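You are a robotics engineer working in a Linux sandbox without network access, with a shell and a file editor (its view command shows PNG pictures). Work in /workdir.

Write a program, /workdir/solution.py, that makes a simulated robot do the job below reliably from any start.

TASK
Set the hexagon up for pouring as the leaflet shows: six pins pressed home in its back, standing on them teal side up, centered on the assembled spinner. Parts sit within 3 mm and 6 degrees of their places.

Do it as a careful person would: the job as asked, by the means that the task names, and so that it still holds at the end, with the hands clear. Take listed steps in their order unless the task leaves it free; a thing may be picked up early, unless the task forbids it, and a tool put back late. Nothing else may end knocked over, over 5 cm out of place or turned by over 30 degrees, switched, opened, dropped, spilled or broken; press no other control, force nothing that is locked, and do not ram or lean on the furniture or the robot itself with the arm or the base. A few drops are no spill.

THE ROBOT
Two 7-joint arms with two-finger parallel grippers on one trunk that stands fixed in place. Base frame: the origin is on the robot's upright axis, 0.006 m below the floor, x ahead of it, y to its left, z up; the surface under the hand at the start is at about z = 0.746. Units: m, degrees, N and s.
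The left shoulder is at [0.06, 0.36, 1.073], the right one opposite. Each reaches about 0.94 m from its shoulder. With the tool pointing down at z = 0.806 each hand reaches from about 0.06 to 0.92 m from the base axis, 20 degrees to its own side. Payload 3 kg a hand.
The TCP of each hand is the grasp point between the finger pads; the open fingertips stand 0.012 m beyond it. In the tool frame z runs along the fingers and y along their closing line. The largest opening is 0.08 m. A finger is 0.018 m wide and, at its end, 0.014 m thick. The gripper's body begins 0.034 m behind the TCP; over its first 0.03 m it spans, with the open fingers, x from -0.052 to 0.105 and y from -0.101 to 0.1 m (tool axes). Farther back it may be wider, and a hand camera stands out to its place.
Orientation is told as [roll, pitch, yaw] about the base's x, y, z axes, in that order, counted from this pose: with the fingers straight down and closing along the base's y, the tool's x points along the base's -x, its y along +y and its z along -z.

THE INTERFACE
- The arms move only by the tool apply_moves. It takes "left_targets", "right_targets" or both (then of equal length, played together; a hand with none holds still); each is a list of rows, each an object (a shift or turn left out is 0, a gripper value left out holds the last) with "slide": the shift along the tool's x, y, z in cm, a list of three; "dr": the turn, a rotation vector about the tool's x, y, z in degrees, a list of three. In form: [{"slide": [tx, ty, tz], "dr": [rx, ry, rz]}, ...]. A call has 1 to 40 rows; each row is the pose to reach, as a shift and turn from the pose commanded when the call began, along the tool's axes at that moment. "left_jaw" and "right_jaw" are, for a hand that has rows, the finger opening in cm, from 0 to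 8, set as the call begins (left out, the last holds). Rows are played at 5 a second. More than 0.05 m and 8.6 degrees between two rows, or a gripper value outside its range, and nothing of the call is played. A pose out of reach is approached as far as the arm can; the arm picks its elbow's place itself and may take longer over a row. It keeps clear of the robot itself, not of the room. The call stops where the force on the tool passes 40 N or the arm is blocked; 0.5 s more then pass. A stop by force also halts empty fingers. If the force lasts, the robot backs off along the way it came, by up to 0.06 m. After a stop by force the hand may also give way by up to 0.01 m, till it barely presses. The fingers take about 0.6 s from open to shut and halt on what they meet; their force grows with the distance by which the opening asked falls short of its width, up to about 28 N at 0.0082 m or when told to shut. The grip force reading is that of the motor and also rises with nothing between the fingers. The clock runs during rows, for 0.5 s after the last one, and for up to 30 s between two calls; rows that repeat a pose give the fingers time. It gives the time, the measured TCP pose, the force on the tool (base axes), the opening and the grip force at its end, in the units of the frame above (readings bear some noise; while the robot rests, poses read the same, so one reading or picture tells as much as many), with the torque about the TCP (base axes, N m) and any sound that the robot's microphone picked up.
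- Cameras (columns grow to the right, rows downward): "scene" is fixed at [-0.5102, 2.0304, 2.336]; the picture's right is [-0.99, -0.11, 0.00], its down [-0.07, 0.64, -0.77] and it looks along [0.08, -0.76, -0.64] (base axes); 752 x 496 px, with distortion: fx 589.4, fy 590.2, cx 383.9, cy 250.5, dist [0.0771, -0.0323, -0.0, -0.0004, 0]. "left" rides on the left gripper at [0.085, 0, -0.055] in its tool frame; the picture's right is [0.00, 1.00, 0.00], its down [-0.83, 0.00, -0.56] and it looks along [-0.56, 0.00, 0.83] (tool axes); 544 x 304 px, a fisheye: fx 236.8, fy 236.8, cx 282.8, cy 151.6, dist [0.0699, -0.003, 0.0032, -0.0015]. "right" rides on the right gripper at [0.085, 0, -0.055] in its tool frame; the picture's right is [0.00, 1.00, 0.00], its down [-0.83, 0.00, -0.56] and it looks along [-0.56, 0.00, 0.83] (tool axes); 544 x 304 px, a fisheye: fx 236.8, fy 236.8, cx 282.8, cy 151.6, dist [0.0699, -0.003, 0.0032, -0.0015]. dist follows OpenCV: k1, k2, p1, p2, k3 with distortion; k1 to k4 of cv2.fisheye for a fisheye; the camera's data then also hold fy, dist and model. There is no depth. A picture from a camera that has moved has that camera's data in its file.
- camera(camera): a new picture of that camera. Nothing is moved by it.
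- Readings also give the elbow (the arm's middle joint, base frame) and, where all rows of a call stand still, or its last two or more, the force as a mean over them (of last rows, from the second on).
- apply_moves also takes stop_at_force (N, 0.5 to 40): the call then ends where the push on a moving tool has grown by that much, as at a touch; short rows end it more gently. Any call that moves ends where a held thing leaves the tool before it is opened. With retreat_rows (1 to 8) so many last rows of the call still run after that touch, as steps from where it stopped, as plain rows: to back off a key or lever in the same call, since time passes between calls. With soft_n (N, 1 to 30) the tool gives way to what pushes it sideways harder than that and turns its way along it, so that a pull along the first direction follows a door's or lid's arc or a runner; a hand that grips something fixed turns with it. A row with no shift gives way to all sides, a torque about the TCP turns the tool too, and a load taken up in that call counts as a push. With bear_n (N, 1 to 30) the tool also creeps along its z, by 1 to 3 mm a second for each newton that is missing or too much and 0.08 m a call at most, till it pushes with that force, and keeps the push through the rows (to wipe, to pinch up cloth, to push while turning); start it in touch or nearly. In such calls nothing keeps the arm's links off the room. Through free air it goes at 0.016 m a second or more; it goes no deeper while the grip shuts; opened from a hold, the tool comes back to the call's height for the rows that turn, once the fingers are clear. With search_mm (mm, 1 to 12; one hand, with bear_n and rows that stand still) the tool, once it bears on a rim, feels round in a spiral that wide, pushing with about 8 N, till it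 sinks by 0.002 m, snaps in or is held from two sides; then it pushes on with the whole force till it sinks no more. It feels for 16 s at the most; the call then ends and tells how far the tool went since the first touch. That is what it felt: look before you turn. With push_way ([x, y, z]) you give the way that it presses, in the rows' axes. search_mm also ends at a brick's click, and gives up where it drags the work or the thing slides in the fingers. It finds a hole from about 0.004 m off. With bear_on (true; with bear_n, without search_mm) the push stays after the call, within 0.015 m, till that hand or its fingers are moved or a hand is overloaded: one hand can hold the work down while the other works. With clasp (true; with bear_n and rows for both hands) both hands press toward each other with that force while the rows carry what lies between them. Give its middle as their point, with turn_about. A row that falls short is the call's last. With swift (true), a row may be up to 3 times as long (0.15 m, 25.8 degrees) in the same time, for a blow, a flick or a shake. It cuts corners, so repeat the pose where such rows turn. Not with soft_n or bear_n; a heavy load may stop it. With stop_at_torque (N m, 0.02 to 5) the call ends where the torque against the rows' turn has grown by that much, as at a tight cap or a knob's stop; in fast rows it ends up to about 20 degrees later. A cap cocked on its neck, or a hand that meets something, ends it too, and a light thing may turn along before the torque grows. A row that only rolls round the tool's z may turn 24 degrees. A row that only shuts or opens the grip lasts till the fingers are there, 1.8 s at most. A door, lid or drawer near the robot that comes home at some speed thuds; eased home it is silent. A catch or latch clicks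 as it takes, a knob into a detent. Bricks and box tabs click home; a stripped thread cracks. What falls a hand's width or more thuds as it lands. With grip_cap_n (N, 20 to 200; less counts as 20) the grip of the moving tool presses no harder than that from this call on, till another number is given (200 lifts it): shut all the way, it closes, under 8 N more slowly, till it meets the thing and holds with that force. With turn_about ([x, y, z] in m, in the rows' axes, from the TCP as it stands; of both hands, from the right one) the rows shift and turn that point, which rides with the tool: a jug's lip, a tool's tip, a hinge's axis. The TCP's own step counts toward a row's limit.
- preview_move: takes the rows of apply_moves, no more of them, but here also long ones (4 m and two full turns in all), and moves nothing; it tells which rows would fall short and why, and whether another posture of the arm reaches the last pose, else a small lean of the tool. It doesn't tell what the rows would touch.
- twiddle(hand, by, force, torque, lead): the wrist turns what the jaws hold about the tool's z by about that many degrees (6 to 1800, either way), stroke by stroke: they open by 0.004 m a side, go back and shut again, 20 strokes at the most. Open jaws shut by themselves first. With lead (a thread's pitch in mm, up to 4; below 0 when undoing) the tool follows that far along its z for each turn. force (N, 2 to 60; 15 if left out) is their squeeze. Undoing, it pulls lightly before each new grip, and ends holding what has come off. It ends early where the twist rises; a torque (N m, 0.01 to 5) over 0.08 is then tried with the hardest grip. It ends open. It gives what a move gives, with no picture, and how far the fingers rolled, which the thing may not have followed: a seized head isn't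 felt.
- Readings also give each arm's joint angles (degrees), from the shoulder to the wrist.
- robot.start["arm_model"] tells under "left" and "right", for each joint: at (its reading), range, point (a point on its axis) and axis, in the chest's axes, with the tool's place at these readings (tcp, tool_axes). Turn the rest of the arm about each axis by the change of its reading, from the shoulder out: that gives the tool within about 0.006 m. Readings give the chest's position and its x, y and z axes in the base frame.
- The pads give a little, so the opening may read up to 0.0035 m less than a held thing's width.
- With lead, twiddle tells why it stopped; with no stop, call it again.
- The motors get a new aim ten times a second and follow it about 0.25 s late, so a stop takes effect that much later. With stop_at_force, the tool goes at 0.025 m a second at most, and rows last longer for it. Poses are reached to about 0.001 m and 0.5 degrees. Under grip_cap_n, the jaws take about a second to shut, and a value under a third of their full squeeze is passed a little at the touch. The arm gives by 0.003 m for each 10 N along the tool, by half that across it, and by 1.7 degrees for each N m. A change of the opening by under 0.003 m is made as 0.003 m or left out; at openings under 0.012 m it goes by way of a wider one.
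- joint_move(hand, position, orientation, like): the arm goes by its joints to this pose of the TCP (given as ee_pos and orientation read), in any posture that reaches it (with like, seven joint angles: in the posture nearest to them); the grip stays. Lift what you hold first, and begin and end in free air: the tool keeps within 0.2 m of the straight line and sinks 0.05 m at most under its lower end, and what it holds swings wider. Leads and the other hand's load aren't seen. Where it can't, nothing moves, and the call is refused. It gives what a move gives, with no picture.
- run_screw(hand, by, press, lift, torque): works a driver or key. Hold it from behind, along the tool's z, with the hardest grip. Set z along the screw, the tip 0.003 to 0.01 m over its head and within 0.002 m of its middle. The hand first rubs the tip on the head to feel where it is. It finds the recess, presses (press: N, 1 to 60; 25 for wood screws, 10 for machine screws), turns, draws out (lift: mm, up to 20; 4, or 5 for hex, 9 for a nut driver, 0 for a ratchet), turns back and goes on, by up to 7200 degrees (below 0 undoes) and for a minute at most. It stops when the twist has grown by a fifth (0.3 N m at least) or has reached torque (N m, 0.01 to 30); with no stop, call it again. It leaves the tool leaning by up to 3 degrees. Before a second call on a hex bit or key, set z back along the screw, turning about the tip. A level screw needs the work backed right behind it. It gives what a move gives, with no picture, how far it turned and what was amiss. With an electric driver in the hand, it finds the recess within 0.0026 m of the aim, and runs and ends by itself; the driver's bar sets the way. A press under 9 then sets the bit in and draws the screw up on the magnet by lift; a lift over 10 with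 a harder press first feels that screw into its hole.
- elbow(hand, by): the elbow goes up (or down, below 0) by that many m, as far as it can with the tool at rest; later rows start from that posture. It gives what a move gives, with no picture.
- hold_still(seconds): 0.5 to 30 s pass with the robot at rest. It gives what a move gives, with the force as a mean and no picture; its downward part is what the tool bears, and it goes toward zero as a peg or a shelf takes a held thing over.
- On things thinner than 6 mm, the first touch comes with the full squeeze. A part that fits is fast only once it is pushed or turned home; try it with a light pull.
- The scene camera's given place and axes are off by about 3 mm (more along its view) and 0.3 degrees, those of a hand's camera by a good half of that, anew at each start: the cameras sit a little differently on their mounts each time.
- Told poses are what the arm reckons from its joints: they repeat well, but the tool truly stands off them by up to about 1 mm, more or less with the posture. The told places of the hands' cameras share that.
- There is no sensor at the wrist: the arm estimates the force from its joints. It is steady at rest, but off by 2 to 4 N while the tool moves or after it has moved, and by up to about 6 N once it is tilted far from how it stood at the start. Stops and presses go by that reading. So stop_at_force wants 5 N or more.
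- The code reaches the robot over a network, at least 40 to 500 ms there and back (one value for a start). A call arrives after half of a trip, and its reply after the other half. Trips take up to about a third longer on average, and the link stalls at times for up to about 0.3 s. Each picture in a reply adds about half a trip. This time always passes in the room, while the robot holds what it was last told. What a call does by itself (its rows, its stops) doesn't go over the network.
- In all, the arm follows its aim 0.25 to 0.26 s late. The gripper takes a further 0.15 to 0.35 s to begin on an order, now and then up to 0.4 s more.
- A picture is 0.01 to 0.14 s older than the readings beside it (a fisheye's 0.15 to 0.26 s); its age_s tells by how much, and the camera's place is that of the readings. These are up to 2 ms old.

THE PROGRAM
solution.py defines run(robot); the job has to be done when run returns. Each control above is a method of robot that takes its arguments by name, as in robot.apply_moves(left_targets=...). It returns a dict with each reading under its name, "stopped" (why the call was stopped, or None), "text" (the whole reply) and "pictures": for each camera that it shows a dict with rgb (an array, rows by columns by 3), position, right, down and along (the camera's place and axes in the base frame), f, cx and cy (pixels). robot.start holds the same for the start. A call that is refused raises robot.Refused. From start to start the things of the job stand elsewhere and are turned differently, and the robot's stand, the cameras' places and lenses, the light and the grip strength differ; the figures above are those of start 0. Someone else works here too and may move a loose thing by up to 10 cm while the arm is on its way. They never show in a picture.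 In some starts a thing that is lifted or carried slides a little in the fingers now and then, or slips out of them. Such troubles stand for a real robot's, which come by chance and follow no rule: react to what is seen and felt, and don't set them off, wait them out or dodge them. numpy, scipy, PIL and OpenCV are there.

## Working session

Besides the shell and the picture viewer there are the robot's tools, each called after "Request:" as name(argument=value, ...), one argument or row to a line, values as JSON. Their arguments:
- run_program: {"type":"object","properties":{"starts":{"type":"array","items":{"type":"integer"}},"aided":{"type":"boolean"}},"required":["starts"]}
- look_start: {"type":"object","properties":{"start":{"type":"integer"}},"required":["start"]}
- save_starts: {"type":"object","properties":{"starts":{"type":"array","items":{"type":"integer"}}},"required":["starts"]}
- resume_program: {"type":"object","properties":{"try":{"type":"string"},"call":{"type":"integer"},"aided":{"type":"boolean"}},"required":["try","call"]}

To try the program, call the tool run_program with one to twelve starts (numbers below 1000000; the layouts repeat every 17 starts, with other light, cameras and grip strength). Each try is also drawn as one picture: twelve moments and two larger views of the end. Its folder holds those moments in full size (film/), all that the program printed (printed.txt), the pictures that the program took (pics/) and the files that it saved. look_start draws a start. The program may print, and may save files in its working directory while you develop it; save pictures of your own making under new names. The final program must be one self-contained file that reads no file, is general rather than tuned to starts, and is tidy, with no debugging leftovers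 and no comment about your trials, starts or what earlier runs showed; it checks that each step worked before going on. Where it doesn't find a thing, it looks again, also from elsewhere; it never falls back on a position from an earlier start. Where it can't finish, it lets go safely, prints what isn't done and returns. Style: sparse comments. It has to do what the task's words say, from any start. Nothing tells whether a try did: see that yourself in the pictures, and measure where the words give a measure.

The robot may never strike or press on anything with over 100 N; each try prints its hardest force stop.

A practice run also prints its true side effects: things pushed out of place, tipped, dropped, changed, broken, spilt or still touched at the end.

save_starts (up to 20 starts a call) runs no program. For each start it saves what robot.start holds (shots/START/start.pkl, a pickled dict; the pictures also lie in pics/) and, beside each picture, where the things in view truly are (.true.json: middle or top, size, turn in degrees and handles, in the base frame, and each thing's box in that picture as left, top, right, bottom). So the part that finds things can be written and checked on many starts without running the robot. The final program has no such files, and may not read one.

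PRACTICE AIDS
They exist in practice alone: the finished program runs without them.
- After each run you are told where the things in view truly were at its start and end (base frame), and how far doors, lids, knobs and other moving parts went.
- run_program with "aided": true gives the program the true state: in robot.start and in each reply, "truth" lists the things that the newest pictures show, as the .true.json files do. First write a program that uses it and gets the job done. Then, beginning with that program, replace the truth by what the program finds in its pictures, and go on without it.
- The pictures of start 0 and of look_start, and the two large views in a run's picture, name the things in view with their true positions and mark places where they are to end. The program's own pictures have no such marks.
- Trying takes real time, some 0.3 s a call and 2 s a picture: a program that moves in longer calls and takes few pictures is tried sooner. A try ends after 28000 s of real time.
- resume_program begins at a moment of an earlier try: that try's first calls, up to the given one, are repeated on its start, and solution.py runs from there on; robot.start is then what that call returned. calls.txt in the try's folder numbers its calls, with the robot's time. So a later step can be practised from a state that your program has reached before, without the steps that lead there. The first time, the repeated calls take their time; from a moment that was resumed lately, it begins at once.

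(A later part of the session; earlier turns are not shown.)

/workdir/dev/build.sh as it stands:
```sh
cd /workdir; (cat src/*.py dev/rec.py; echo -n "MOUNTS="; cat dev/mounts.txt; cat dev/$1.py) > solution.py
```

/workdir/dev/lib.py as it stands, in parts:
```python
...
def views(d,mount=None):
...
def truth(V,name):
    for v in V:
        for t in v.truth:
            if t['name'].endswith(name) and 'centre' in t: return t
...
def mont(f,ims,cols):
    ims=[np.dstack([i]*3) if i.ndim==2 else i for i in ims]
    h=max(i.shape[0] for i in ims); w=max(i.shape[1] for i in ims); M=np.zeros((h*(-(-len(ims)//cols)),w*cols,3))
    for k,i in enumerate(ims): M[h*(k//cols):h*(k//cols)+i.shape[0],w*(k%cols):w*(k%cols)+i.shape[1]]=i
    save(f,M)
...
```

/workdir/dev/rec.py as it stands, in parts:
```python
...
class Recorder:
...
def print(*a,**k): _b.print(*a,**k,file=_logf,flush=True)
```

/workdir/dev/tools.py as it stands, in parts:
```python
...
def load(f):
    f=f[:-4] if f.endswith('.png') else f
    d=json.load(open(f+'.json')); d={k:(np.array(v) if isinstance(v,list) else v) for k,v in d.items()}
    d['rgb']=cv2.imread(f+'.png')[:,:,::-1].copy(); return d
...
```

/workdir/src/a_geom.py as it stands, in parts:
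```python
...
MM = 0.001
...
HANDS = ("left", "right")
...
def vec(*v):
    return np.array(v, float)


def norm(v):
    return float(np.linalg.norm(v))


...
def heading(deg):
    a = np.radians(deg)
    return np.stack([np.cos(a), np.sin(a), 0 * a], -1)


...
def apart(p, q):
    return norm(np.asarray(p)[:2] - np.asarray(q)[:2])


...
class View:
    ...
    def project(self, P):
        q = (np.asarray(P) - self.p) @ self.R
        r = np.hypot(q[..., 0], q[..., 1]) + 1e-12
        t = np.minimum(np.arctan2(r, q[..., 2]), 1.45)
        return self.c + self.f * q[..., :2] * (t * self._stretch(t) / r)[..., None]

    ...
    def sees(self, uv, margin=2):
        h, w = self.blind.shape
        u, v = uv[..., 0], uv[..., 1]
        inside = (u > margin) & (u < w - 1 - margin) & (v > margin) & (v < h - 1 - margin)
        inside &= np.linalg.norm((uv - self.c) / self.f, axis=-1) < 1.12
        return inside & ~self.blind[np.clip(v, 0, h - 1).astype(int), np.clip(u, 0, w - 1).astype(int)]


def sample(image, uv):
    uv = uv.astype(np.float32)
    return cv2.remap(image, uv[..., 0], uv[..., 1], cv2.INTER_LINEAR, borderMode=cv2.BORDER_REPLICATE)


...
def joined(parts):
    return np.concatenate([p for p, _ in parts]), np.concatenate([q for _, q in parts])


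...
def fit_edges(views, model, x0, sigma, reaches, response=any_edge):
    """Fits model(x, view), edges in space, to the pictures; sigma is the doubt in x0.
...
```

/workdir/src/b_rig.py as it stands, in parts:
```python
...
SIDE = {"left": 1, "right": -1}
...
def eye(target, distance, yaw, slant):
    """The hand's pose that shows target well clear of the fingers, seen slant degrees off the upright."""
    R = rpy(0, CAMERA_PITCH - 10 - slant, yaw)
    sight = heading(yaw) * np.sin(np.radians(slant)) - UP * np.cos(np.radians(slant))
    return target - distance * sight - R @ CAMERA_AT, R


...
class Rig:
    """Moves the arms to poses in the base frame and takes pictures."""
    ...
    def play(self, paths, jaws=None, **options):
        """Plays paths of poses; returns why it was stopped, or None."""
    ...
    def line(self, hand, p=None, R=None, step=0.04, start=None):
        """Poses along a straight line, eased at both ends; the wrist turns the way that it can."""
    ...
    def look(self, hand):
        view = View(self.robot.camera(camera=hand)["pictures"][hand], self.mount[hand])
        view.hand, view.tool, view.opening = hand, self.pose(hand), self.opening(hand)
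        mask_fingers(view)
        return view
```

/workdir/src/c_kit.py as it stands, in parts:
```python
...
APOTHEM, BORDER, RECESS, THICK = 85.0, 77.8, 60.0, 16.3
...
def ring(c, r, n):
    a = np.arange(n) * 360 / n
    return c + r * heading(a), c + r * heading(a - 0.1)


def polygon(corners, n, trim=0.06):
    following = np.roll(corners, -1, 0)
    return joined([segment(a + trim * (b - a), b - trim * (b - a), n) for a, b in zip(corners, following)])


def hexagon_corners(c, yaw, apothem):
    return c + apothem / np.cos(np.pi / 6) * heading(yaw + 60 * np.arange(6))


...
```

View /workdir/start0/pics/000_scene.png

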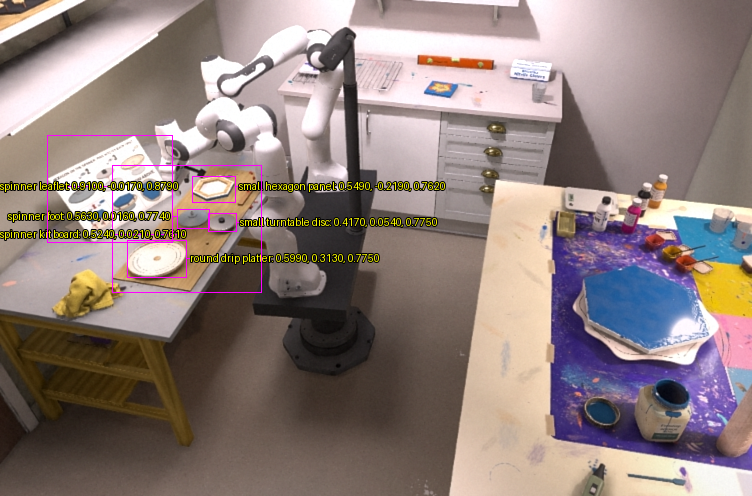

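```bash
cd /workdir && cat dev/ex6.py; ls shots/0 shots/0/pics; python3 -c "
import json
d=json.load(open('shots/3/pics/'+[f for f in __import__('os').listdir('shots/3/pics') if 'scene.true' in f][0]))
for t in (d if isinstance(d,list) else d.get('things',d)): print(t)
"; nproc
```

```text
def run(robot):
    robot=Recorder(robot); g=Rig(robot)
    Z=0.745
    def both(l,r):
        P={'left':g.line('left',*l),'right':g.line('right',*r)}; P={h:p+p[-1:] for h,p in P.items()}
        g.play(P); say(g,'left','s'); say(g,'right','s')
    T={}
    pins=[]
    def note():
        for t in robot.truth:
            if 'centre' not in t: continue
            if t['name']=='jumbo pin':
                if all(norm(vec(*t['centre'])-p)>0.008 for p in pins): pins.append(vec(*t['centre']))
            else: T[t['name'].split()[-1]]=vec(*t['centre'])
    for x,y,sl in ((0.42,0.3,0),(0.66,0.3,8)):
        both(eye(vec(x,y,Z),0.42,0,sl),eye(vec(x,-y,Z),0.42,0,sl))
        for h in HANDS: g.look(h); note()
    PARK={'left':(vec(0.4,0.58,1.08),down(0)),'right':(vec(0.4,-0.58,1.08),down(0))}
    for h,name in (('left','platter'),('right','panel')):
        g.move(other(h),*PARK[other(h)])
        c=T[name]; az=bearing(c-SHOULDER[h])
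        for yaw,d,sl in ((80,0.21,30),(0,0.26,10),(-80,0.21,30),(-160,0.22,30)):
            g.move(h,*eye(c-0.025*heading(az+yaw*SIDE[h]),d,az+yaw*SIDE[h],sl-6),rest=2); say(g,h,'cal'); g.look(h)
    h='right'
    for c in sorted(pins,key=lambda c:c[1]):
        if h=='right' and apart(c,SHOULDER['left'])<0.62:
            g.move(h,*PARK[h]); h='left'
        az=bearing(c-SHOULDER[h])
        for yaw,d,sl in ((70,0.13,24),(-20,0.13,24)):
            g.move(h,*eye(c,d,az-yaw*SIDE[h],sl),rest=2); say(g,h,'pin'); g.look(h)
shots/0:
pics
start.pkl

shots/0/pics:
000_left.json
000_left.png
000_left.true.json
000_right.json
000_right.png
000_right.true.json
000_scene.json
000_scene.png
000_scene.true.json
{'name': 'spinner foot', 'centre': [0.544, 0.206, 0.77], 'size': [0.133, 0.133, 0.04], 'yaw': -99.0, 'tilt': 0, 'foot_top_z': [0.75, 0.79], 'box': [345, 215, 395, 254]}
{'name': 'small turntable disc', 'centre': [0.336, 0.246, 0.77], 'size': [0.114, 0.114, 0.041], 'yaw': -170.0, 'tilt': 0, 'foot_top_z': [0.75, 0.791], 'box': [304, 272, 355, 316]}
{'name': 'round drip platter', 'centre': [0.452, 0.485, 0.771], 'size': [0.219, 0.219, 0.011], 'yaw': -76.0, 'tilt': 0, 'foot_top_z': [0.765, 0.776], 'box': [208, 205, 298, 274]}
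{'name': 'small hexagon panel', 'centre': [0.628, -0.011, 0.758], 'size': [0.193, 0.168, 0.016], 'yaw': -44.0, 'tilt': 0, 'foot_top_z': [0.75, 0.766], 'box': [423, 196, 493, 254]}
{'name': 'jumbo pin', 'centre': [0.435, 0.129, 0.756], 'size': [0.013, 0.013, 0.024], 'yaw': -124.0, 'tilt': 92, 'foot_top_z': [0.749, 0.763], 'box': [385, 269, 394, 276]}
{'name': 'jumbo pin', 'centre': [0.463, -0.026, 0.756], 'size': [0.013, 0.013, 0.024], 'yaw': -44.0, 'tilt': 92, 'foot_top_z': [0.749, 0.763], 'box': [451, 270, 460, 277]}
{'name': 'jumbo pin', 'centre': [0.403, -0.076, 0.756], 'size': [0.013, 0.013, 0.024], 'yaw': -157.0, 'tilt': 92, 'foot_top_z': [0.749, 0.763], 'box': [470, 295, 478, 305]}
{'name': 'jumbo pin', 'centre': [0.436, -0.103, 0.764], 'size': [0.013, 0.013, 0.024], 'yaw': 104.0, 'tilt': 0, 'foot_top_z': [0.752, 0.776], 'box': [484, 283, 491, 291]}
{'name': 'jumbo pin', 'centre': [0.405, -0.129, 0.756], 'size': [0.013, 0.013, 0.024], 'yaw': 97.0, 'tilt': 92, 'foot_top_z': [0.749, 0.763], 'box': [492, 300, 501, 306]}
{'name': 'jumbo pin', 'centre': [0.403, -0.231, 0.748], 'size': [0.013, 0.013, 0.024], 'yaw': -166.0, 'tilt': 92, 'foot_top_z': [0.739, 0.758], 'box': [538, 312, 548, 318]}
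{'name': 'spinner kit board', 'centre': [0.486, 0.189, 0.756], 'size': [0.838, 0.324, 0.029], 'yaw': -76.0, 'tilt': 0, 'foot_top_z': [0.742, 0.771], 'box': [191, 205, 555, 313]}
{'name': 'rumpled yellow t-shirt', 'centre': [0.528, 0.752, 0.778], 'corners': [[0.439, 0.677, 0.747], [0.523, 0.657, 0.755], [0.614, 0.835, 0.748], [0.524, 0.85, 0.753]], 'top_z': 0.867, 'own_corners': [[0.511, 0.829, 0.744], [0.538, 0.762, 0.744], [0.45, 0.684, 0.743], [0.597, 0.825, 0.743]], 'lies_open': 0.19, 'neck': [0.535, 0.669, 0.747], 'box': [136, 168, 210, 235]}
2
```

```bash
cd /workdir && cat > dev/u1.py <<'E'
exec(open('/workdir/dev/lib.py').read())
M=pickle.load(open('dev/mounts.pkl','rb'))
print(M.keys()); print(M[0])
ims=[]
for s,d in ((0,'runs/009_start0'),(31,'runs/010_start31')):
    V=views(d)
    ims+= [v.rgb for v in V[:4]]
mont('m.png',ims,2)
E
python3 dev/u1.py
```

```text
dict_keys(['runs/009_start0', 'runs/010_start18', 'runs/010_start20', 'runs/010_start26', 'runs/010_start27', 'runs/010_start29', 'runs/010_start31', 'runs/010_start32', 'runs/010_start33'])Traceback (most recent call last):
  File "/workdir/dev/u1.py", line 3, in <module>
    print(M.keys()); print(M[0])
                           ~^^^
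KeyError: 0
```

View /workdir/m.png

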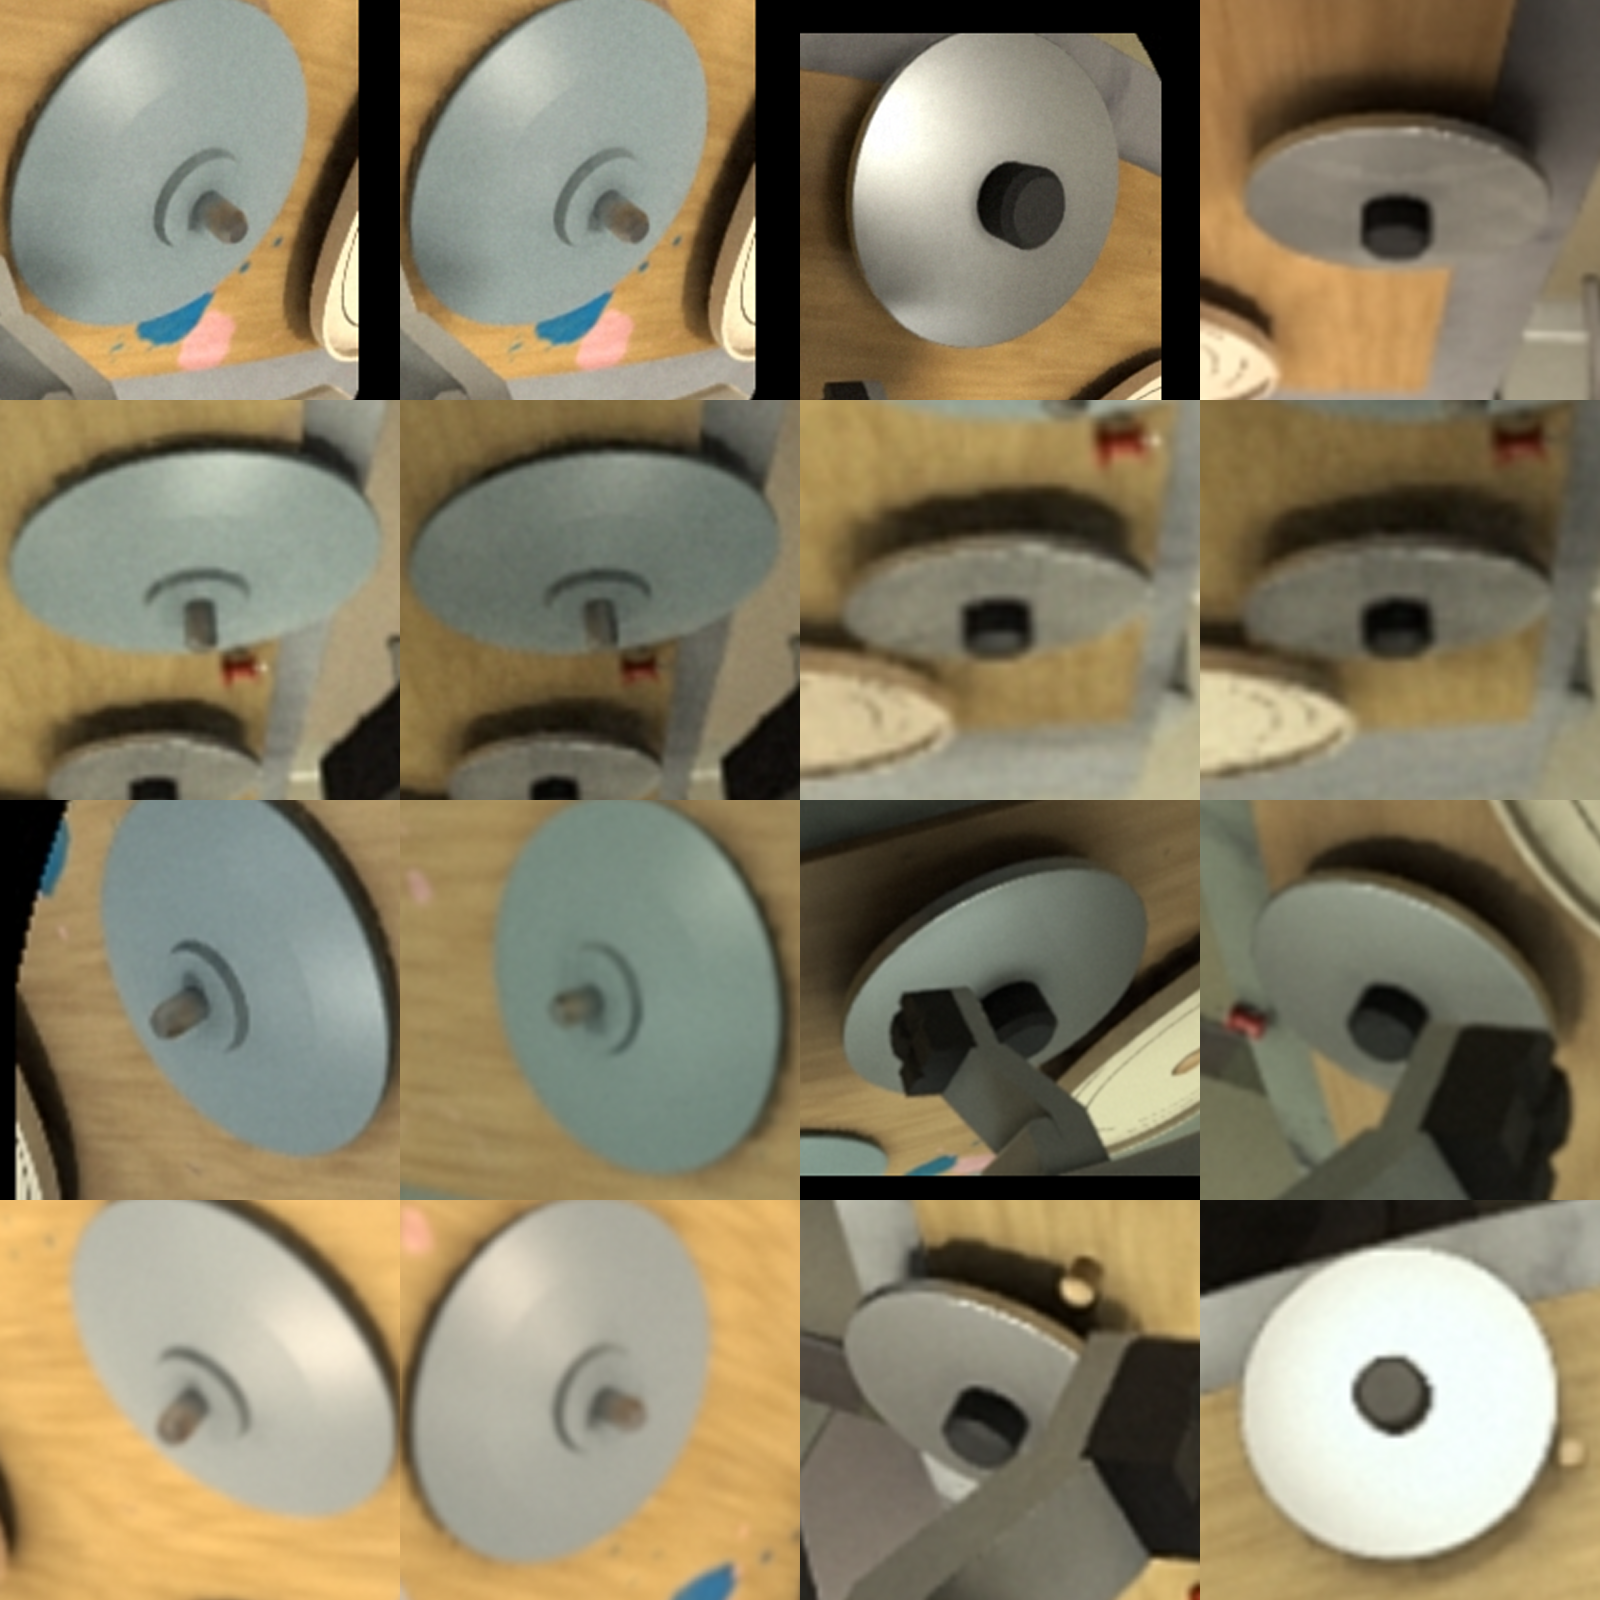

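```bash
cd /workdir && cat > dev/u1.py <<'E'
exec(open('/workdir/dev/lib.py').read())
M=pickle.load(open('dev/mounts.pkl','rb'))
print(M['runs/009_start0'])
ims=[]
for s,d in ((0,'runs/009_start0'),(31,'runs/010_start31')):
    V=views(d)
    ims+= [v.rgb for v in V[:4]]
mont('m.png',ims,2)
E
python3 dev/u1.py
```

```text
{'left': array([-0.001,  0.001, -0.   , -0.004,  0.003, -0.   ]), 'plat': array([0.599, 0.313, 0.773, 0.   , 0.999]), 'right': array([ 0.004,  0.001, -0.001, -0.001,  0.   , -0.   ]), 'hex': array([   0.549,   -0.219,    0.771, -150.28 ,    0.998])}
```

View /workdir/m.png

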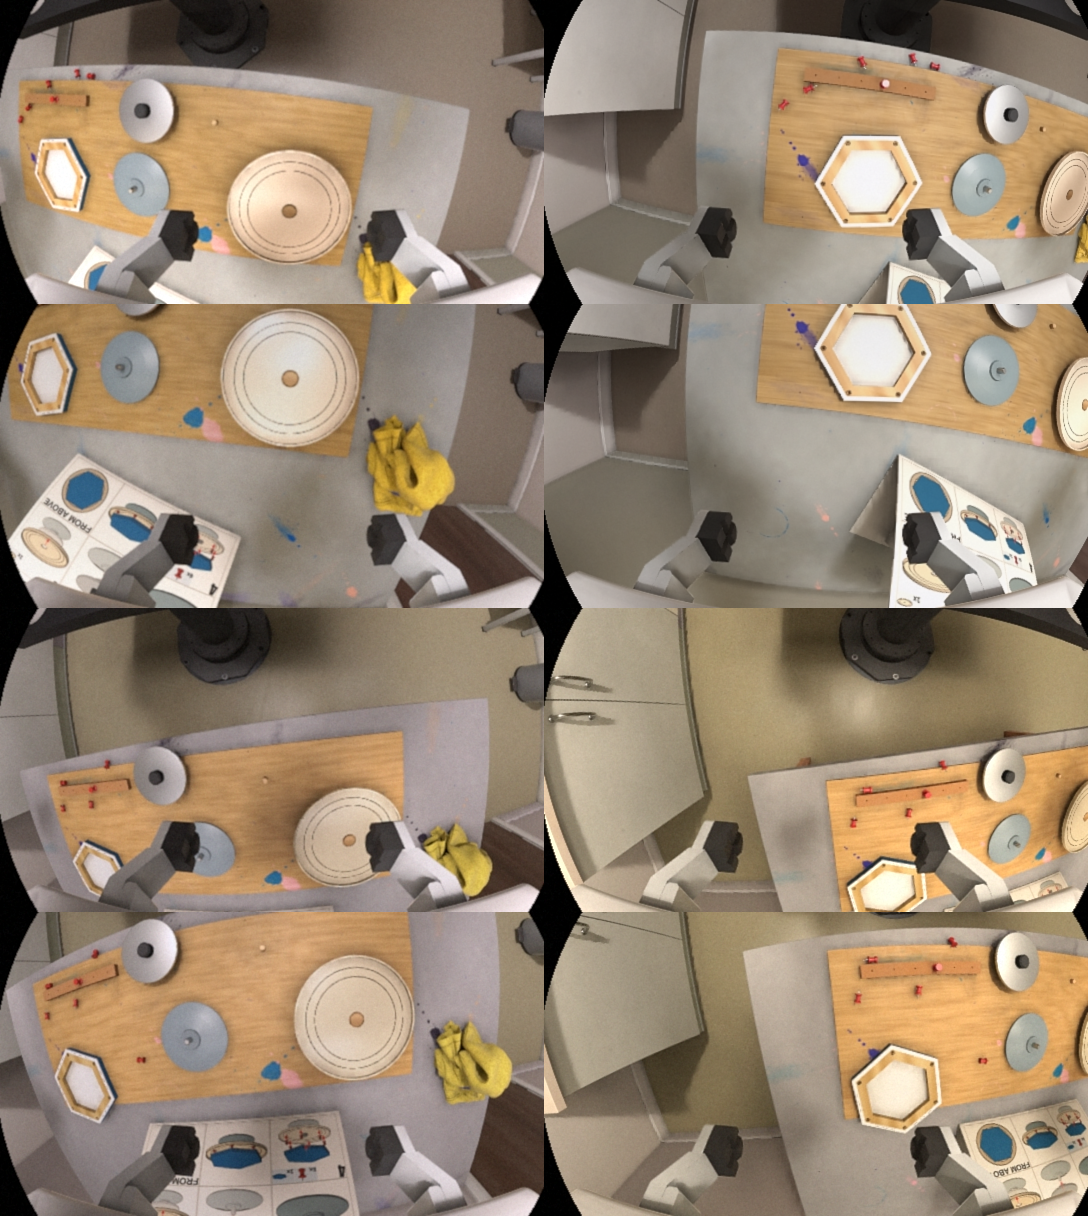

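```bash
cd /workdir && cat > dev/ex8.py <<'E'

def run(robot):
    try: go(robot)
    except Exception:
        import traceback; print(traceback.format_exc())
def go(robot):
    robot=Recorder(robot); g=Rig(robot)
    Z=0.745
    for x,y,sl in ((0.42,0.3,0),(0.66,0.3,8)):
        P={h:g.line(h,*eye(vec(x,y*SIDE[h],Z),0.42,0,sl)) for h in HANDS}
        g.play({h:p+p[-1:]*2 for h,p in P.items()})
        for h in HANDS: g.look(h)
E
sh dev/build.sh ex8; python3 - <<'E'
import json,glob
for s in range(17):
    d=json.load(open(f'/workdir/shots/{s}/pics/000_scene.true.json'))
    T={t['name'].split()[-1]:t for t in d}
    print(s,s+17, {k:(T[k]['centre'][:2]) for k in ('board','foot','panel','platter') if k in T})
E
```

```text
Traceback (most recent call last):
  File "<stdin>", line 4, in <module>
TypeError: string indices must be integers, not 'str'
```

Request:
run_program(
  starts=[19,21,22,23,24,25,28,30],
  aided=true,
)

```text
start 19: the program ran to its end; ended at 5 s after 6 calls; force stops 0; side effects: none; picture: runs/014_start19/film.png
truly, at the start (base frame, m): spinner foot middle [0.685, 0.051, 0.777], turned -11.0 degrees; small turntable disc middle [0.543, 0.141, 0.778], turned -105.0 degrees; round drip platter middle [0.717, 0.25, 0.778], turned -105.0 degrees; small hexagon panel middle [0.633, -0.282, 0.765], turned -116.0 degrees; jumbo pin middle [0.56, -0.081, 0.764], turned 172.0 degrees; jumbo pin middle [0.436, -0.19, 0.772], turned 75.0 degrees; jumbo pin middle [0.426, -0.228, 0.772], turned 75.0 degrees; jumbo pin middle [0.416, -0.265, 0.772], turned 75.0 degrees; jumbo pin middle [0.384, -0.281, 0.764], turned 34.0 degrees; jumbo pin middle [0.42, -0.344, 0.764], turned -71.0 degrees; spinner kit board middle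 [0.603, -0.03, 0.764], turned -105.0 degrees; spinner leaflet middle [0.959, -0.156, 0.882], turned -91.0 degrees
truly, at the end (base frame, m): spinner foot middle [0.685, 0.051, 0.777], turned -11.0 degrees; small turntable disc middle [0.543, 0.141, 0.778], turned -105.0 degrees; round drip platter middle [0.717, 0.25, 0.778], turned -105.0 degrees; small hexagon panel middle [0.633, -0.282, 0.765], turned -116.0 degrees; jumbo pin middle [0.56, -0.081, 0.764], turned 172.0 degrees; jumbo pin middle [0.436, -0.19, 0.772], turned 75.0 degrees; jumbo pin middle [0.426, -0.228, 0.772], turned 75.0 degrees; jumbo pin middle [0.416, -0.265, 0.772], turned 75.0 degrees; jumbo pin middle [0.384, -0.281, 0.764], turned 34.0 degrees; jumbo pin middle [0.42, -0.344, 0.764], turned -71.0 degrees; spinner leaflet middle [0.959, -0.156, 0.882], turned -91.0 degrees; rumpled yellow t-shirt middle [0.915, 0.457, 0.785], its own corners (two of the hem, then the upper outer ends) [[0.936, 0.533, 0.751], [0.927, 0.461, 0.751], [0.813, 0.435, 0.75], [1.009, 0.488, 0.75]], the middle of its top edge [0.881, 0.38, 0.754], 19% lying open; spinner kit board middle [0.603, -0.03, 0.764], turned -105.0 degrees

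start 21: the program ran to its end; ended at 5 s after 6 calls; force stops 0; side effects: none; picture: runs/014_start21/film.png
truly, at the start (base frame, m): spinner foot middle [0.649, 0.105, 0.759], turned 49.0 degrees; small turntable disc middle [0.507, 0.264, 0.76], turned -79.0 degrees; round drip platter middle [0.614, 0.436, 0.76], turned -79.0 degrees; small hexagon panel middle [0.765, -0.15, 0.747], turned -54.0 degrees; jumbo pin middle [0.505, -0.019, 0.746], turned -176.0 degrees; jumbo pin middle [0.595, -0.054, 0.746], turned 130.0 degrees; jumbo pin middle [0.529, -0.119, 0.746], turned -155.0 degrees; jumbo pin middle [0.595, -0.138, 0.746], turned 166.0 degrees; jumbo pin middle [0.555, -0.175, 0.746], turned -29.0 degrees; jumbo pin middle [0.632, -0.227, 0.746], turned -93.0 degrees; spinner kit board middle [0.634, 0.138, 0.746], turned -79.0 degrees
truly, at the end (base frame, m): spinner foot middle [0.649, 0.105, 0.759], turned 49.0 degrees; small turntable disc middle [0.507, 0.264, 0.76], turned -79.0 degrees; round drip platter middle [0.614, 0.436, 0.76], turned -79.0 degrees; small hexagon panel middle [0.765, -0.15, 0.747], turned -54.0 degrees; jumbo pin middle [0.505, -0.019, 0.746], turned -176.0 degrees; jumbo pin middle [0.595, -0.054, 0.746], turned 130.0 degrees; jumbo pin middle [0.529, -0.119, 0.746], turned -155.0 degrees; jumbo pin middle [0.595, -0.138, 0.746], turned 166.0 degrees; jumbo pin middle [0.555, -0.175, 0.746], turned -29.0 degrees; jumbo pin middle [0.632, -0.227, 0.746], turned -93.0 degrees; spinner kit board middle [0.634, 0.138, 0.746], turned -79.0 degrees

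start 22: the program ran to its end; ended at 6 s after 6 calls; force stops 0; side effects: none; picture: runs/014_start22/film.png
truly, at the start (base frame, m): spinner foot middle [0.582, 0.101, 0.763], turned 99.0 degrees; small turntable disc middle [0.378, 0.204, 0.764], turned 114.0 degrees; round drip platter middle [0.511, 0.439, 0.764], turned -79.0 degrees; small hexagon panel middle [0.623, -0.153, 0.751], turned -78.0 degrees; jumbo pin middle [0.49, -0.036, 0.749], turned -77.0 degrees; jumbo pin middle [0.45, -0.083, 0.758], turned 101.0 degrees; jumbo pin middle [0.458, -0.121, 0.758], turned 101.0 degrees; jumbo pin middle [0.496, -0.129, 0.749], turned 159.0 degrees; jumbo pin middle [0.502, -0.245, 0.749], turned -14.0 degrees; jumbo pin middle [0.451, -0.285, 0.749], turned 131.0 degrees; spinner kit board middle [0.531, 0.136, 0.749], turned -79.0 degrees; spinner leaflet middle [0.892, 0.246, 0.868], turned -63.0 degrees
truly, at the end (base frame, m): spinner foot middle [0.582, 0.101, 0.763], turned 99.0 degrees; small turntable disc middle [0.378, 0.204, 0.764], turned 114.0 degrees; round drip platter middle [0.511, 0.439, 0.764], turned -79.0 degrees; small hexagon panel middle [0.623, -0.153, 0.751], turned -78.0 degrees; jumbo pin middle [0.49, -0.036, 0.749], turned -77.0 degrees; jumbo pin middle [0.45, -0.083, 0.758], turned 101.0 degrees; jumbo pin middle [0.458, -0.121, 0.758], turned 101.0 degrees; jumbo pin middle [0.496, -0.129, 0.749], turned 159.0 degrees; jumbo pin middle [0.502, -0.245, 0.749], turned -14.0 degrees; jumbo pin middle [0.451, -0.285, 0.749], turned 131.0 degrees; spinner leaflet middle [0.892, 0.246, 0.868], turned -63.0 degrees; spinner kit board middle [0.531, 0.136, 0.749], turned -79.0 degrees

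start 23: the program ran to its end; ended at 6 s after 6 calls; force stops 0; side effects: none; picture: runs/014_start23/film.png
truly, at the start (base frame, m): spinner foot middle [0.675, -0.02, 0.765], turned 105.0 degrees; small turntable disc middle [0.483, 0.092, 0.766], turned 152.0 degrees; round drip platter middle [0.593, 0.372, 0.766], turned -78.0 degrees; small hexagon panel middle [0.771, -0.225, 0.753], turned 39.0 degrees; jumbo pin middle [0.494, -0.034, 0.751], turned 73.0 degrees; jumbo pin middle [0.581, -0.123, 0.751], turned 65.0 degrees; jumbo pin middle [0.567, -0.171, 0.751], turned 84.0 degrees; jumbo pin middle [0.554, -0.234, 0.76], turned 102.0 degrees; jumbo pin middle [0.563, -0.273, 0.76], turned 102.0 degrees; jumbo pin middle [0.624, -0.298, 0.751], turned 146.0 degrees; spinner kit board middle [0.617, 0.065, 0.751], turned -78.0 degrees; spinner leaflet middle [0.941, 0.173, 0.869], turned -78.0 degrees
truly, at the end (base frame, m): spinner foot middle [0.675, -0.02, 0.765], turned 105.0 degrees; small turntable disc middle [0.483, 0.092, 0.766], turned 152.0 degrees; round drip platter middle [0.593, 0.372, 0.766], turned -78.0 degrees; small hexagon panel middle [0.771, -0.225, 0.753], turned 39.0 degrees; jumbo pin middle [0.494, -0.034, 0.751], turned 73.0 degrees; jumbo pin middle [0.581, -0.123, 0.751], turned 65.0 degrees; jumbo pin middle [0.567, -0.171, 0.751], turned 84.0 degrees; jumbo pin middle [0.554, -0.234, 0.76], turned 102.0 degrees; jumbo pin middle [0.563, -0.273, 0.76], turned 102.0 degrees; jumbo pin middle [0.624, -0.298, 0.751], turned 146.0 degrees; spinner leaflet middle [0.941, 0.173, 0.869], turned -78.0 degrees; spinner kit board middle [0.617, 0.065, 0.751], turned -78.0 degrees

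start 24: the program ran to its end; ended at 6 s after 6 calls; force stops 0; side effects: none; picture: runs/014_start24/film.png
truly, at the start (base frame, m): spinner foot middle [0.618, 0.035, 0.767], turned -85.0 degrees; small turntable disc middle [0.441, 0.067, 0.768], turned -74.0 degrees; round drip platter middle [0.593, 0.343, 0.768], turned -85.0 degrees; small hexagon panel middle [0.678, -0.236, 0.755], turned -90.0 degrees; jumbo pin middle [0.463, 0.197, 0.753], turned 64.0 degrees; jumbo pin middle [0.439, -0.178, 0.753], turned 57.0 degrees; jumbo pin middle [0.441, -0.224, 0.753], turned 167.0 degrees; jumbo pin middle [0.519, -0.245, 0.753], turned -77.0 degrees; jumbo pin middle [0.48, -0.3, 0.762], turned 95.0 degrees; jumbo pin middle [0.599, -0.371, 0.753], turned 128.0 degrees; spinner kit board middle [0.578, 0.032, 0.753], turned -85.0 degrees; rumpled yellow t-shirt middle [0.711, 0.595, 0.774], its own corners (two of the hem, then the upper outer ends) [[0.705, 0.674, 0.74], [0.721, 0.603, 0.74], [0.623, 0.54, 0.739], [0.79, 0.656, 0.739]], the middle of its top edge [0.705, 0.511, 0.743], 19% lying open
truly, at the end (base frame, m): spinner foot middle [0.618, 0.035, 0.767], turned -85.0 degrees; small turntable disc middle [0.441, 0.067, 0.768], turned -74.0 degrees; round drip platter middle [0.593, 0.343, 0.768], turned -85.0 degrees; small hexagon panel middle [0.678, -0.236, 0.755], turned -90.0 degrees; jumbo pin middle [0.463, 0.197, 0.753], turned 64.0 degrees; jumbo pin middle [0.439, -0.178, 0.753], turned 57.0 degrees; jumbo pin middle [0.441, -0.224, 0.753], turned 167.0 degrees; jumbo pin middle [0.519, -0.245, 0.753], turned -77.0 degrees; jumbo pin middle [0.48, -0.3, 0.762], turned 95.0 degrees; jumbo pin middle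 [0.599, -0.371, 0.753], turned 128.0 degrees; spinner leaflet middle [0.893, 0.066, 0.871], turned -84.0 degrees; rumpled yellow t-shirt middle [0.711, 0.595, 0.774], its own corners (two of the hem, then the upper outer ends) [[0.705, 0.674, 0.74], [0.721, 0.603, 0.74], [0.623, 0.54, 0.739], [0.79, 0.656, 0.739]], the middle of its top edge [0.705, 0.511, 0.743], 19% lying open; spinner kit board middle [0.578, 0.032, 0.753], turned -85.0 degrees

start 25: the program ran to its end; ended at 8 s after 6 calls; force stops 0; side effects: none; picture: runs/014_start25/film.png
truly, at the start (base frame, m): spinner foot middle [0.526, -0.118, 0.759], turned 129.0 degrees; small turntable disc middle [0.503, 0.055, 0.76], turned -100.0 degrees; round drip platter middle [0.668, 0.178, 0.76], turned -100.0 degrees; small hexagon panel middle [0.616, -0.409, 0.747], turned -157.0 degrees; jumbo pin middle [0.429, -0.019, 0.746], turned 167.0 degrees; jumbo pin middle [0.472, -0.29, 0.746], turned -60.0 degrees; jumbo pin middle [0.439, -0.328, 0.746], turned -160.0 degrees; jumbo pin middle [0.391, -0.351, 0.746], turned 158.0 degrees; jumbo pin middle [0.368, -0.406, 0.746], turned -54.0 degrees; jumbo pin middle [0.419, -0.484, 0.746], turned -109.0 degrees; spinner kit board middle [0.577, -0.111, 0.746], turned -100.0 degrees
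truly, at the end (base frame, m): spinner foot middle [0.526, -0.118, 0.759], turned 129.0 degrees; small turntable disc middle [0.503, 0.055, 0.76], turned -100.0 degrees; round drip platter middle [0.668, 0.178, 0.76], turned -100.0 degrees; small hexagon panel middle [0.616, -0.409, 0.747], turned -157.0 degrees; jumbo pin middle [0.429, -0.019, 0.746], turned 167.0 degrees; jumbo pin middle [0.472, -0.29, 0.746], turned -60.0 degrees; jumbo pin middle [0.439, -0.328, 0.746], turned -160.0 degrees; jumbo pin middle [0.391, -0.351, 0.746], turned 158.0 degrees; jumbo pin middle [0.368, -0.406, 0.746], turned -54.0 degrees; jumbo pin middle [0.419, -0.484, 0.746], turned -109.0 degrees; rumpled yellow t-shirt middle [0.848, 0.4, 0.767], its own corners (two of the hem, then the upper outer ends) [[0.862, 0.478, 0.733], [0.86, 0.405, 0.733], [0.749, 0.369, 0.732], [0.939, 0.439, 0.732]], the middle of its top edge [0.821, 0.321, 0.736], 19% lying open; spinner kit board middle [0.577, -0.111, 0.746], turned -100.0 degrees; spinner leaflet middle [0.957, -0.172, 0.864], turned -95.0 degrees

start 28: the program ran to its end; ended at 5 s after 6 calls; force stops 0; side effects: none; picture: runs/014_start28/film.png
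truly, at the start (base frame, m): spinner foot middle [0.54, -0.068, 0.769], turned 79.0 degrees; small turntable disc middle [0.435, 0.127, 0.77], turned -84.0 degrees; round drip platter middle [0.56, 0.291, 0.77], turned -84.0 degrees; small hexagon panel middle [0.612, -0.271, 0.757], turned -84.0 degrees; jumbo pin middle [0.38, -0.136, 0.753], turned -178.0 degrees; jumbo pin middle [0.451, -0.223, 0.764], turned 96.0 degrees; jumbo pin middle [0.426, -0.242, 0.755], turned -91.0 degrees; jumbo pin middle [0.499, -0.263, 0.755], turned -101.0 degrees; jumbo pin middle [0.488, -0.34, 0.755], turned 76.0 degrees; jumbo pin middle [0.565, -0.391, 0.755], turned -86.0 degrees; spinner kit board middle [0.552, -0.013, 0.756], turned -84.0 degrees; spinner leaflet middle [0.876, -0.015, 0.874], turned -96.0 degrees
truly, at the end (base frame, m): spinner foot middle [0.54, -0.068, 0.769], turned 79.0 degrees; small turntable disc middle [0.435, 0.127, 0.77], turned -84.0 degrees; round drip platter middle [0.56, 0.291, 0.77], turned -84.0 degrees; small hexagon panel middle [0.612, -0.271, 0.757], turned -84.0 degrees; jumbo pin middle [0.38, -0.136, 0.753], turned -178.0 degrees; jumbo pin middle [0.451, -0.223, 0.764], turned 96.0 degrees; jumbo pin middle [0.426, -0.242, 0.755], turned -91.0 degrees; jumbo pin middle [0.499, -0.263, 0.755], turned -101.0 degrees; jumbo pin middle [0.488, -0.34, 0.755], turned 76.0 degrees; jumbo pin middle [0.565, -0.391, 0.755], turned -86.0 degrees; rumpled yellow t-shirt middle [0.674, 0.549, 0.777], its own corners (two of the hem, then the upper outer ends) [[0.669, 0.628, 0.743], [0.685, 0.557, 0.743], [0.586, 0.495, 0.742], [0.754, 0.609, 0.742]], the middle of its top edge [0.668, 0.465, 0.746], 19% lying open; spinner leaflet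 middle [0.876, -0.015, 0.874], turned -96.0 degrees

start 30: the program ran to its end; ended at 5 s after 6 calls; force stops 0; side effects: none; picture: runs/014_start30/film.png
truly, at the start (base frame, m): spinner foot middle [0.632, 0.137, 0.77], turned -84.0 degrees; small turntable disc middle [0.506, 0.333, 0.771], turned -84.0 degrees; round drip platter middle [0.633, 0.502, 0.771], turned -84.0 degrees; small hexagon panel middle [0.732, -0.05, 0.758], turned -1.0 degrees; jumbo pin middle [0.447, 0.085, 0.748], turned -156.0 degrees; jumbo pin middle [0.519, 0.052, 0.756], turned -7.0 degrees; jumbo pin middle [0.485, -0.061, 0.756], turned -15.0 degrees; jumbo pin middle [0.502, -0.106, 0.756], turned -33.0 degrees; jumbo pin middle [0.537, -0.144, 0.765], turned 96.0 degrees; jumbo pin middle [0.571, -0.164, 0.756], turned -60.0 degrees; spinner kit board middle [0.626, 0.191, 0.756], turned -84.0 degrees
truly, at the end (base frame, m): spinner foot middle [0.632, 0.137, 0.77], turned -84.0 degrees; small turntable disc middle [0.506, 0.333, 0.771], turned -84.0 degrees; round drip platter middle [0.633, 0.502, 0.771], turned -84.0 degrees; small hexagon panel middle [0.732, -0.05, 0.758], turned -1.0 degrees; jumbo pin middle [0.447, 0.085, 0.748], turned -156.0 degrees; jumbo pin middle [0.519, 0.052, 0.756], turned -7.0 degrees; jumbo pin middle [0.485, -0.061, 0.756], turned -15.0 degrees; jumbo pin middle [0.502, -0.106, 0.756], turned -33.0 degrees; jumbo pin middle [0.537, -0.144, 0.765], turned 96.0 degrees; jumbo pin middle [0.571, -0.164, 0.756], turned -60.0 degrees; spinner kit board middle [0.626, 0.191, 0.756], turned -84.0 degrees; spinner leaflet middle [1.001, 0.204, 0.874], turned -71.0 degrees
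```

```bash
cd /workdir && cat > dev/u2.py <<'E'
exec(open('/workdir/dev/lib.py').read())
DIRS=['runs/009_start0']+sorted(glob.glob('runs/010_start*'))+sorted(glob.glob('runs/014_start*'))
class Plan:
    """A picture laid out on a level plane, as edge strengths for eight directions."""
    CELL=2*MM
    def __init__(self, view, z, low, high):
        self.low, self.z = np.asarray(low,float)[:2], z
        grid=np.stack(np.meshgrid(*[np.arange(a,b,self.CELL) for a,b in zip(low[:2],high[:2])],[z],indexing="ij"),-1)[:,:,0]
        uv=view.project(grid)
        self.seen=cv2.erode(view.sees(uv).astype(np.uint8),np.ones((3,3),np.uint8)).astype(np.float32)
        image=np.log(sample(view.rgb,uv)+20)
        gx,gy=cv2.Sobel(image,-1,0,1),cv2.Sobel(image,-1,1,0)
        g=[np.linalg.norm(gx*c+gy*s,axis=2) for c,s,_ in heading(np.arange(8)*22.5).astype(np.float32)]
        self.edges=[cv2.dilate(np.tanh(np.maximum(g[i]-1.5*g[i-4],0)/0.6)*self.seen,np.ones((3,3),np.uint8)) for i in range(8)]
    def match(self, outline):
        P,Q=outline
        cells=np.round(P[:,:2]/self.CELL).astype(int)
        ways=np.round((np.degrees(np.arctan2(*(Q-P)[:,1::-1].T))+90)/22.5).astype(int)%8
        pad=np.abs(cells).max()
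        edges=[np.pad(e,pad) for e in self.edges]; seen=np.pad(self.seen,pad)
        h,w=self.seen.shape; total=np.zeros((h,w),np.float32); count=total.copy()
        for (i,j),way in zip(cells+pad,ways):
            total+=edges[way][i:i+h,j:j+w]; count+=seen[i:i+h,j:j+w]
        score=total/np.maximum(count,0.75*len(cells))
        best=np.unravel_index(score.argmax(),score.shape)
        return float(score[best]), vec(*(self.low+self.CELL*np.array(best)),self.z)
if __name__=='__main__':
  O=vec(0,0,0)
  for d in DIRS:
    V=views(d)[:4]; t0=time.time(); out=[]
    P=[Plan(v,0.765,(0.25,-0.65),(0.95,0.75)) for v in V]
    for name,cands in (('platter',[(k,joined([ring(O,r*MM*k,36) for r in (111,91,75.5)])) for k in (0.94,0.97,1,1.03,1.06)]),
        ('panel',[((k,y),joined([polygon(hexagon_corners(O,y,a*MM*k),5) for a in (85,77.8,60)])) for k in (0.96,1,1.04) for y in range(0,60,6)]),
        ('foot',[(k,ring(O,67.5*MM*k,48)) for k in (0.96,1,1.04)]),
        ('disc',[(k,joined([ring(O,58*MM*k,48)])) for k in (0.96,1,1.04)])):
        t=vec(*truth(V,name)['centre'])
        R=[max((p.match(o)+(k,) for k,o in cands),key=lambda r:r[0]) for p in P]
        out.append(name+' '+' '.join('%.2f/%d'%(r[0],apart(r[1],t)*1000) for r in R))
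    print(d[5:],' | '.join(out),round(time.time()-t0,1))
E
python3 dev/u2.py
```

```text
009_start0 platter 0.92/1 0.89/9 0.94/1 0.69/550 | panel 0.93/4 0.98/3 0.93/3 0.99/5 | foot 0.91/6 0.90/8 0.92/4 0.93/8 | disc 0.89/9 0.88/307 0.93/300 0.86/309 2.1
010_start18 platter 0.95/7 0.63/600 0.96/4 0.68/594 | panel 0.87/21 0.88/12 0.96/17 0.99/5 | foot 0.96/330 0.88/17 0.94/327 0.92/333 | disc 1.00/2 0.88/489 0.95/168 0.95/489 2.0
010_start20 platter 0.97/2 0.57/532 0.70/517 0.71/531 | panel 0.91/5 0.82/4 0.99/1 0.98/2 | foot 0.94/294 0.81/224 0.90/2 0.88/8 | disc 1.00/0 0.94/12 0.94/387 0.91/389 2.0
010_start26 platter 0.91/1 0.73/13 0.96/5 0.78/11 | panel 0.95/5 0.99/7 0.97/7 0.99/3 | foot 0.88/336 0.88/369 0.91/199 0.88/5 | disc 1.02/3 0.92/418 0.98/6 0.92/417 1.9
010_start27 platter 0.89/4 0.43/812 0.98/6 0.72/641 | panel 0.70/640 0.60/13 0.98/10 1.02/3 | foot 0.90/7 0.82/3 0.96/369 0.89/270 | disc 1.00/1 0.80/258 0.92/257 0.95/516 1.9
010_start29 platter 0.93/8 0.77/667 0.99/8 0.75/8 | panel 0.88/7 1.00/8 0.64/650 0.97/3 | foot 0.93/312 0.91/327 1.01/172 0.92/3 | disc 0.92/16 0.86/417 0.95/14 0.87/414 2.1
010_start31 platter 0.92/7 0.67/620 0.95/3 0.73/612 | panel 0.72/23 0.94/25 0.96/9 1.01/5 | foot 0.87/288 0.94/330 0.92/291 0.90/328 | disc 0.83/2 0.95/347 0.89/176 0.92/352 2.2
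010_start32 platter 0.94/3 0.70/521 0.92/3 0.69/521 | panel 0.97/1 1.01/2 0.97/4 0.99/2 | foot 0.88/256 0.96/285 0.93/257 0.91/283 | disc 1.00/2 0.95/393 0.90/391 0.93/397 2.0
010_start33 platter 0.98/1 0.48/700 0.70/558 0.71/583 | panel 0.80/3 0.60/422 0.98/3 0.99/1 | foot 0.91/369 0.83/11 0.88/323 0.89/331 | disc 1.00/1 0.77/478 0.91/458 0.95/467 2.1
014_start19 platter 0.92/10 0.84/25 0.95/5 0.93/18 | panel 0.94/10 0.98/5 0.96/11 0.98/3 | foot 0.92/159 0.92/336 0.95/326 0.90/336 | disc 1.03/7 0.90/435 0.98/434 0.92/21 2.0
014_start21 platter 0.93/7 0.69/611 0.95/2 0.69/619 | panel 0.78/23 0.92/17 0.95/16 0.99/10 | foot 0.89/331 0.96/296 0.92/330 0.90/287 | disc 1.00/3 1.00/488 0.97/5 0.92/491 1.9
014_start22 platter 0.98/1 0.73/609 0.90/4 0.68/614 | panel 0.98/7 1.00/5 0.98/5 0.98/4 | foot 0.98/9 0.88/279 0.96/5 0.88/15 | disc 1.00/2 0.88/433 0.92/423 0.88/435 1.9
014_start23 platter 0.98/2 0.80/635 1.00/5 0.70/637 | panel 0.97/4 1.01/4 0.97/3 0.98/3 | foot 0.96/201 0.91/239 0.94/9 0.91/8 | disc 0.93/414 0.92/428 0.92/415 0.92/430 2.1
014_start24 platter 0.94/1 0.71/585 0.98/3 0.65/600 | panel 0.90/7 0.98/10 0.93/4 0.98/6 | foot 0.83/253 0.95/15 0.92/9 0.94/16 | disc 0.87/3 0.92/387 0.88/374 0.87/391 2.0
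014_start25 platter 1.00/4 0.83/9 0.97/7 0.90/10 | panel 0.90/37 1.01/4 0.70/580 0.99/0 | foot 0.96/329 0.90/11 0.94/330 0.96/10 | disc 0.95/3 0.95/475 0.96/5 0.98/536 2.0
014_start28 platter 0.86/4 0.94/7 0.93/0 0.68/572 | panel 0.85/13 0.99/1 0.95/11 0.99/2 | foot 0.88/14 0.97/4 0.90/14 0.93/4 | disc 0.95/1 0.95/433 0.86/412 0.92/454 2.1
014_start30 platter 1.02/2 0.43/804 0.99/3 0.71/575 | panel 0.71/570 0.53/488 0.99/2 0.99/4 | foot 1.00/233 0.87/13 0.95/3 0.95/211 | disc 1.00/0 0.76/7 0.92/438 0.93/446 2.2
```

```bash
cd /workdir && cat > dev/u3.py <<'E'
exec(open('/workdir/dev/lib.py').read())
M=pickle.load(open('dev/mounts.pkl','rb'))
for d,m in M.items():
    V=views(d,m); k=(m['hex'][4]+m['plat'][4])/2; top=m['hex'][2]-THICK*MM*k
    out=[]
    for name,r,h in (('foot',67.5,4),('disc',58,25)):
        t=truth(V,name); c=vec(*t['centre'][:2],top+h*MM*k)
        W=[v for v in V if v.sees(v.project(ring(c,r*MM,24)[0])).mean()>0.8 and norm(v.p-c)<0.5 and (v.p-c)[2]>0.7*norm(v.p-c)]
        x,share=fit_edges(W,lambda x,v:ring(x[:3],x[3]*MM*k,60),np.r_[c,r],[0.005]*3+[3],(4,3,2,2))
        out.append('%s n%d dxy %s h %.1f r %.1f share %.2f truth bottom %.1f top %.1f'%(name,len(W),np.round((x[:2]-c[:2])*1000,1),(x[2]-top)/MM/k,x[3],share,(t['foot_top_z'][0]-top)*1000,(t['foot_top_z'][1]-top)*1000/k))
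    print(d[5:],round(k,3),round((m['plat'][2]-top)/MM/k,1),' | '.join(out))
E
python3 dev/u3.py
```

```text
009_start0 0.998 18.7 foot n2 dxy [0.7 0.2] h 7.2 r 66.8 share 0.97 truth bottom -0.2 top 40.8 | disc n1 dxy [-0.5  0.7] h 24.4 r 57.6 share 0.98 truth bottom -0.2 top 41.8
010_start18 0.97 18.5 foot n2 dxy [ 0.6 -0.1] h 7.2 r 66.3 share 1.00 truth bottom 0.4 top 40.6 | disc n1 dxy [-0.3  0.5] h 24.7 r 57.4 share 1.00 truth bottom 0.4 top 41.6
010_start20 0.983 19.7 foot n3 dxy [ 0.4 -1.4] h 9.3 r 66.4 share 1.00 truth bottom 0.7 top 41.4 | disc n1 dxy [ 0.7 -0.7] h 24.7 r 57.3 share 0.98 truth bottom 0.7 top 42.4
010_start26 0.958 17.9 foot n2 dxy [-0.6 -1.4] h 5.3 r 66.9 share 0.98 truth bottom 0.1 top 40.8 | disc n2 dxy [-1.3  0.4] h 22.9 r 57.4 share 1.00 truth bottom 0.1 top 41.8
010_start27 0.953 19.0 foot n1 dxy [-0.6 -1.2] h 4.1 r 67.0 share 1.00 truth bottom 0.5 top 40.3 | disc n1 dxy [ 0.8 -1. ] h 24.9 r 57.6 share 1.00 truth bottom 0.5 top 41.4
010_start29 1.032 20.2 foot n1 dxy [-0.4  2.3] h 5.1 r 67.2 share 1.00 truth bottom 0.8 top 41.5 | disc n3 dxy [-0.6 -0.4] h 24.7 r 58.0 share 0.95 truth bottom 0.8 top 42.4
010_start31 0.984 18.6 foot n1 dxy [ 0.  -2.6] h 4.8 r 67.0 share 1.00 truth bottom 0.1 top 40.7 | disc n2 dxy [-0.1 -0.8] h 23.2 r 58.0 share 0.97 truth bottom 0.1 top 41.7
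010_start32 0.972 18.4 foot n3 dxy [-0.1 -1.2] h 7.2 r 66.6 share 1.00 truth bottom -0.4 top 40.8 | disc n1 dxy [-0.2 -0.5] h 24.8 r 57.4 share 1.00 truth bottom -0.4 top 41.8
010_start33 0.993 18.5 foot n1 dxy [ 0.6 -1.8] h 4.4 r 66.8 share 0.97 truth bottom 0.1 top 40.4 | disc n1 dxy [1.1 0.4] h 24.5 r 57.2 share 1.00 truth bottom 0.1 top 41.4
```

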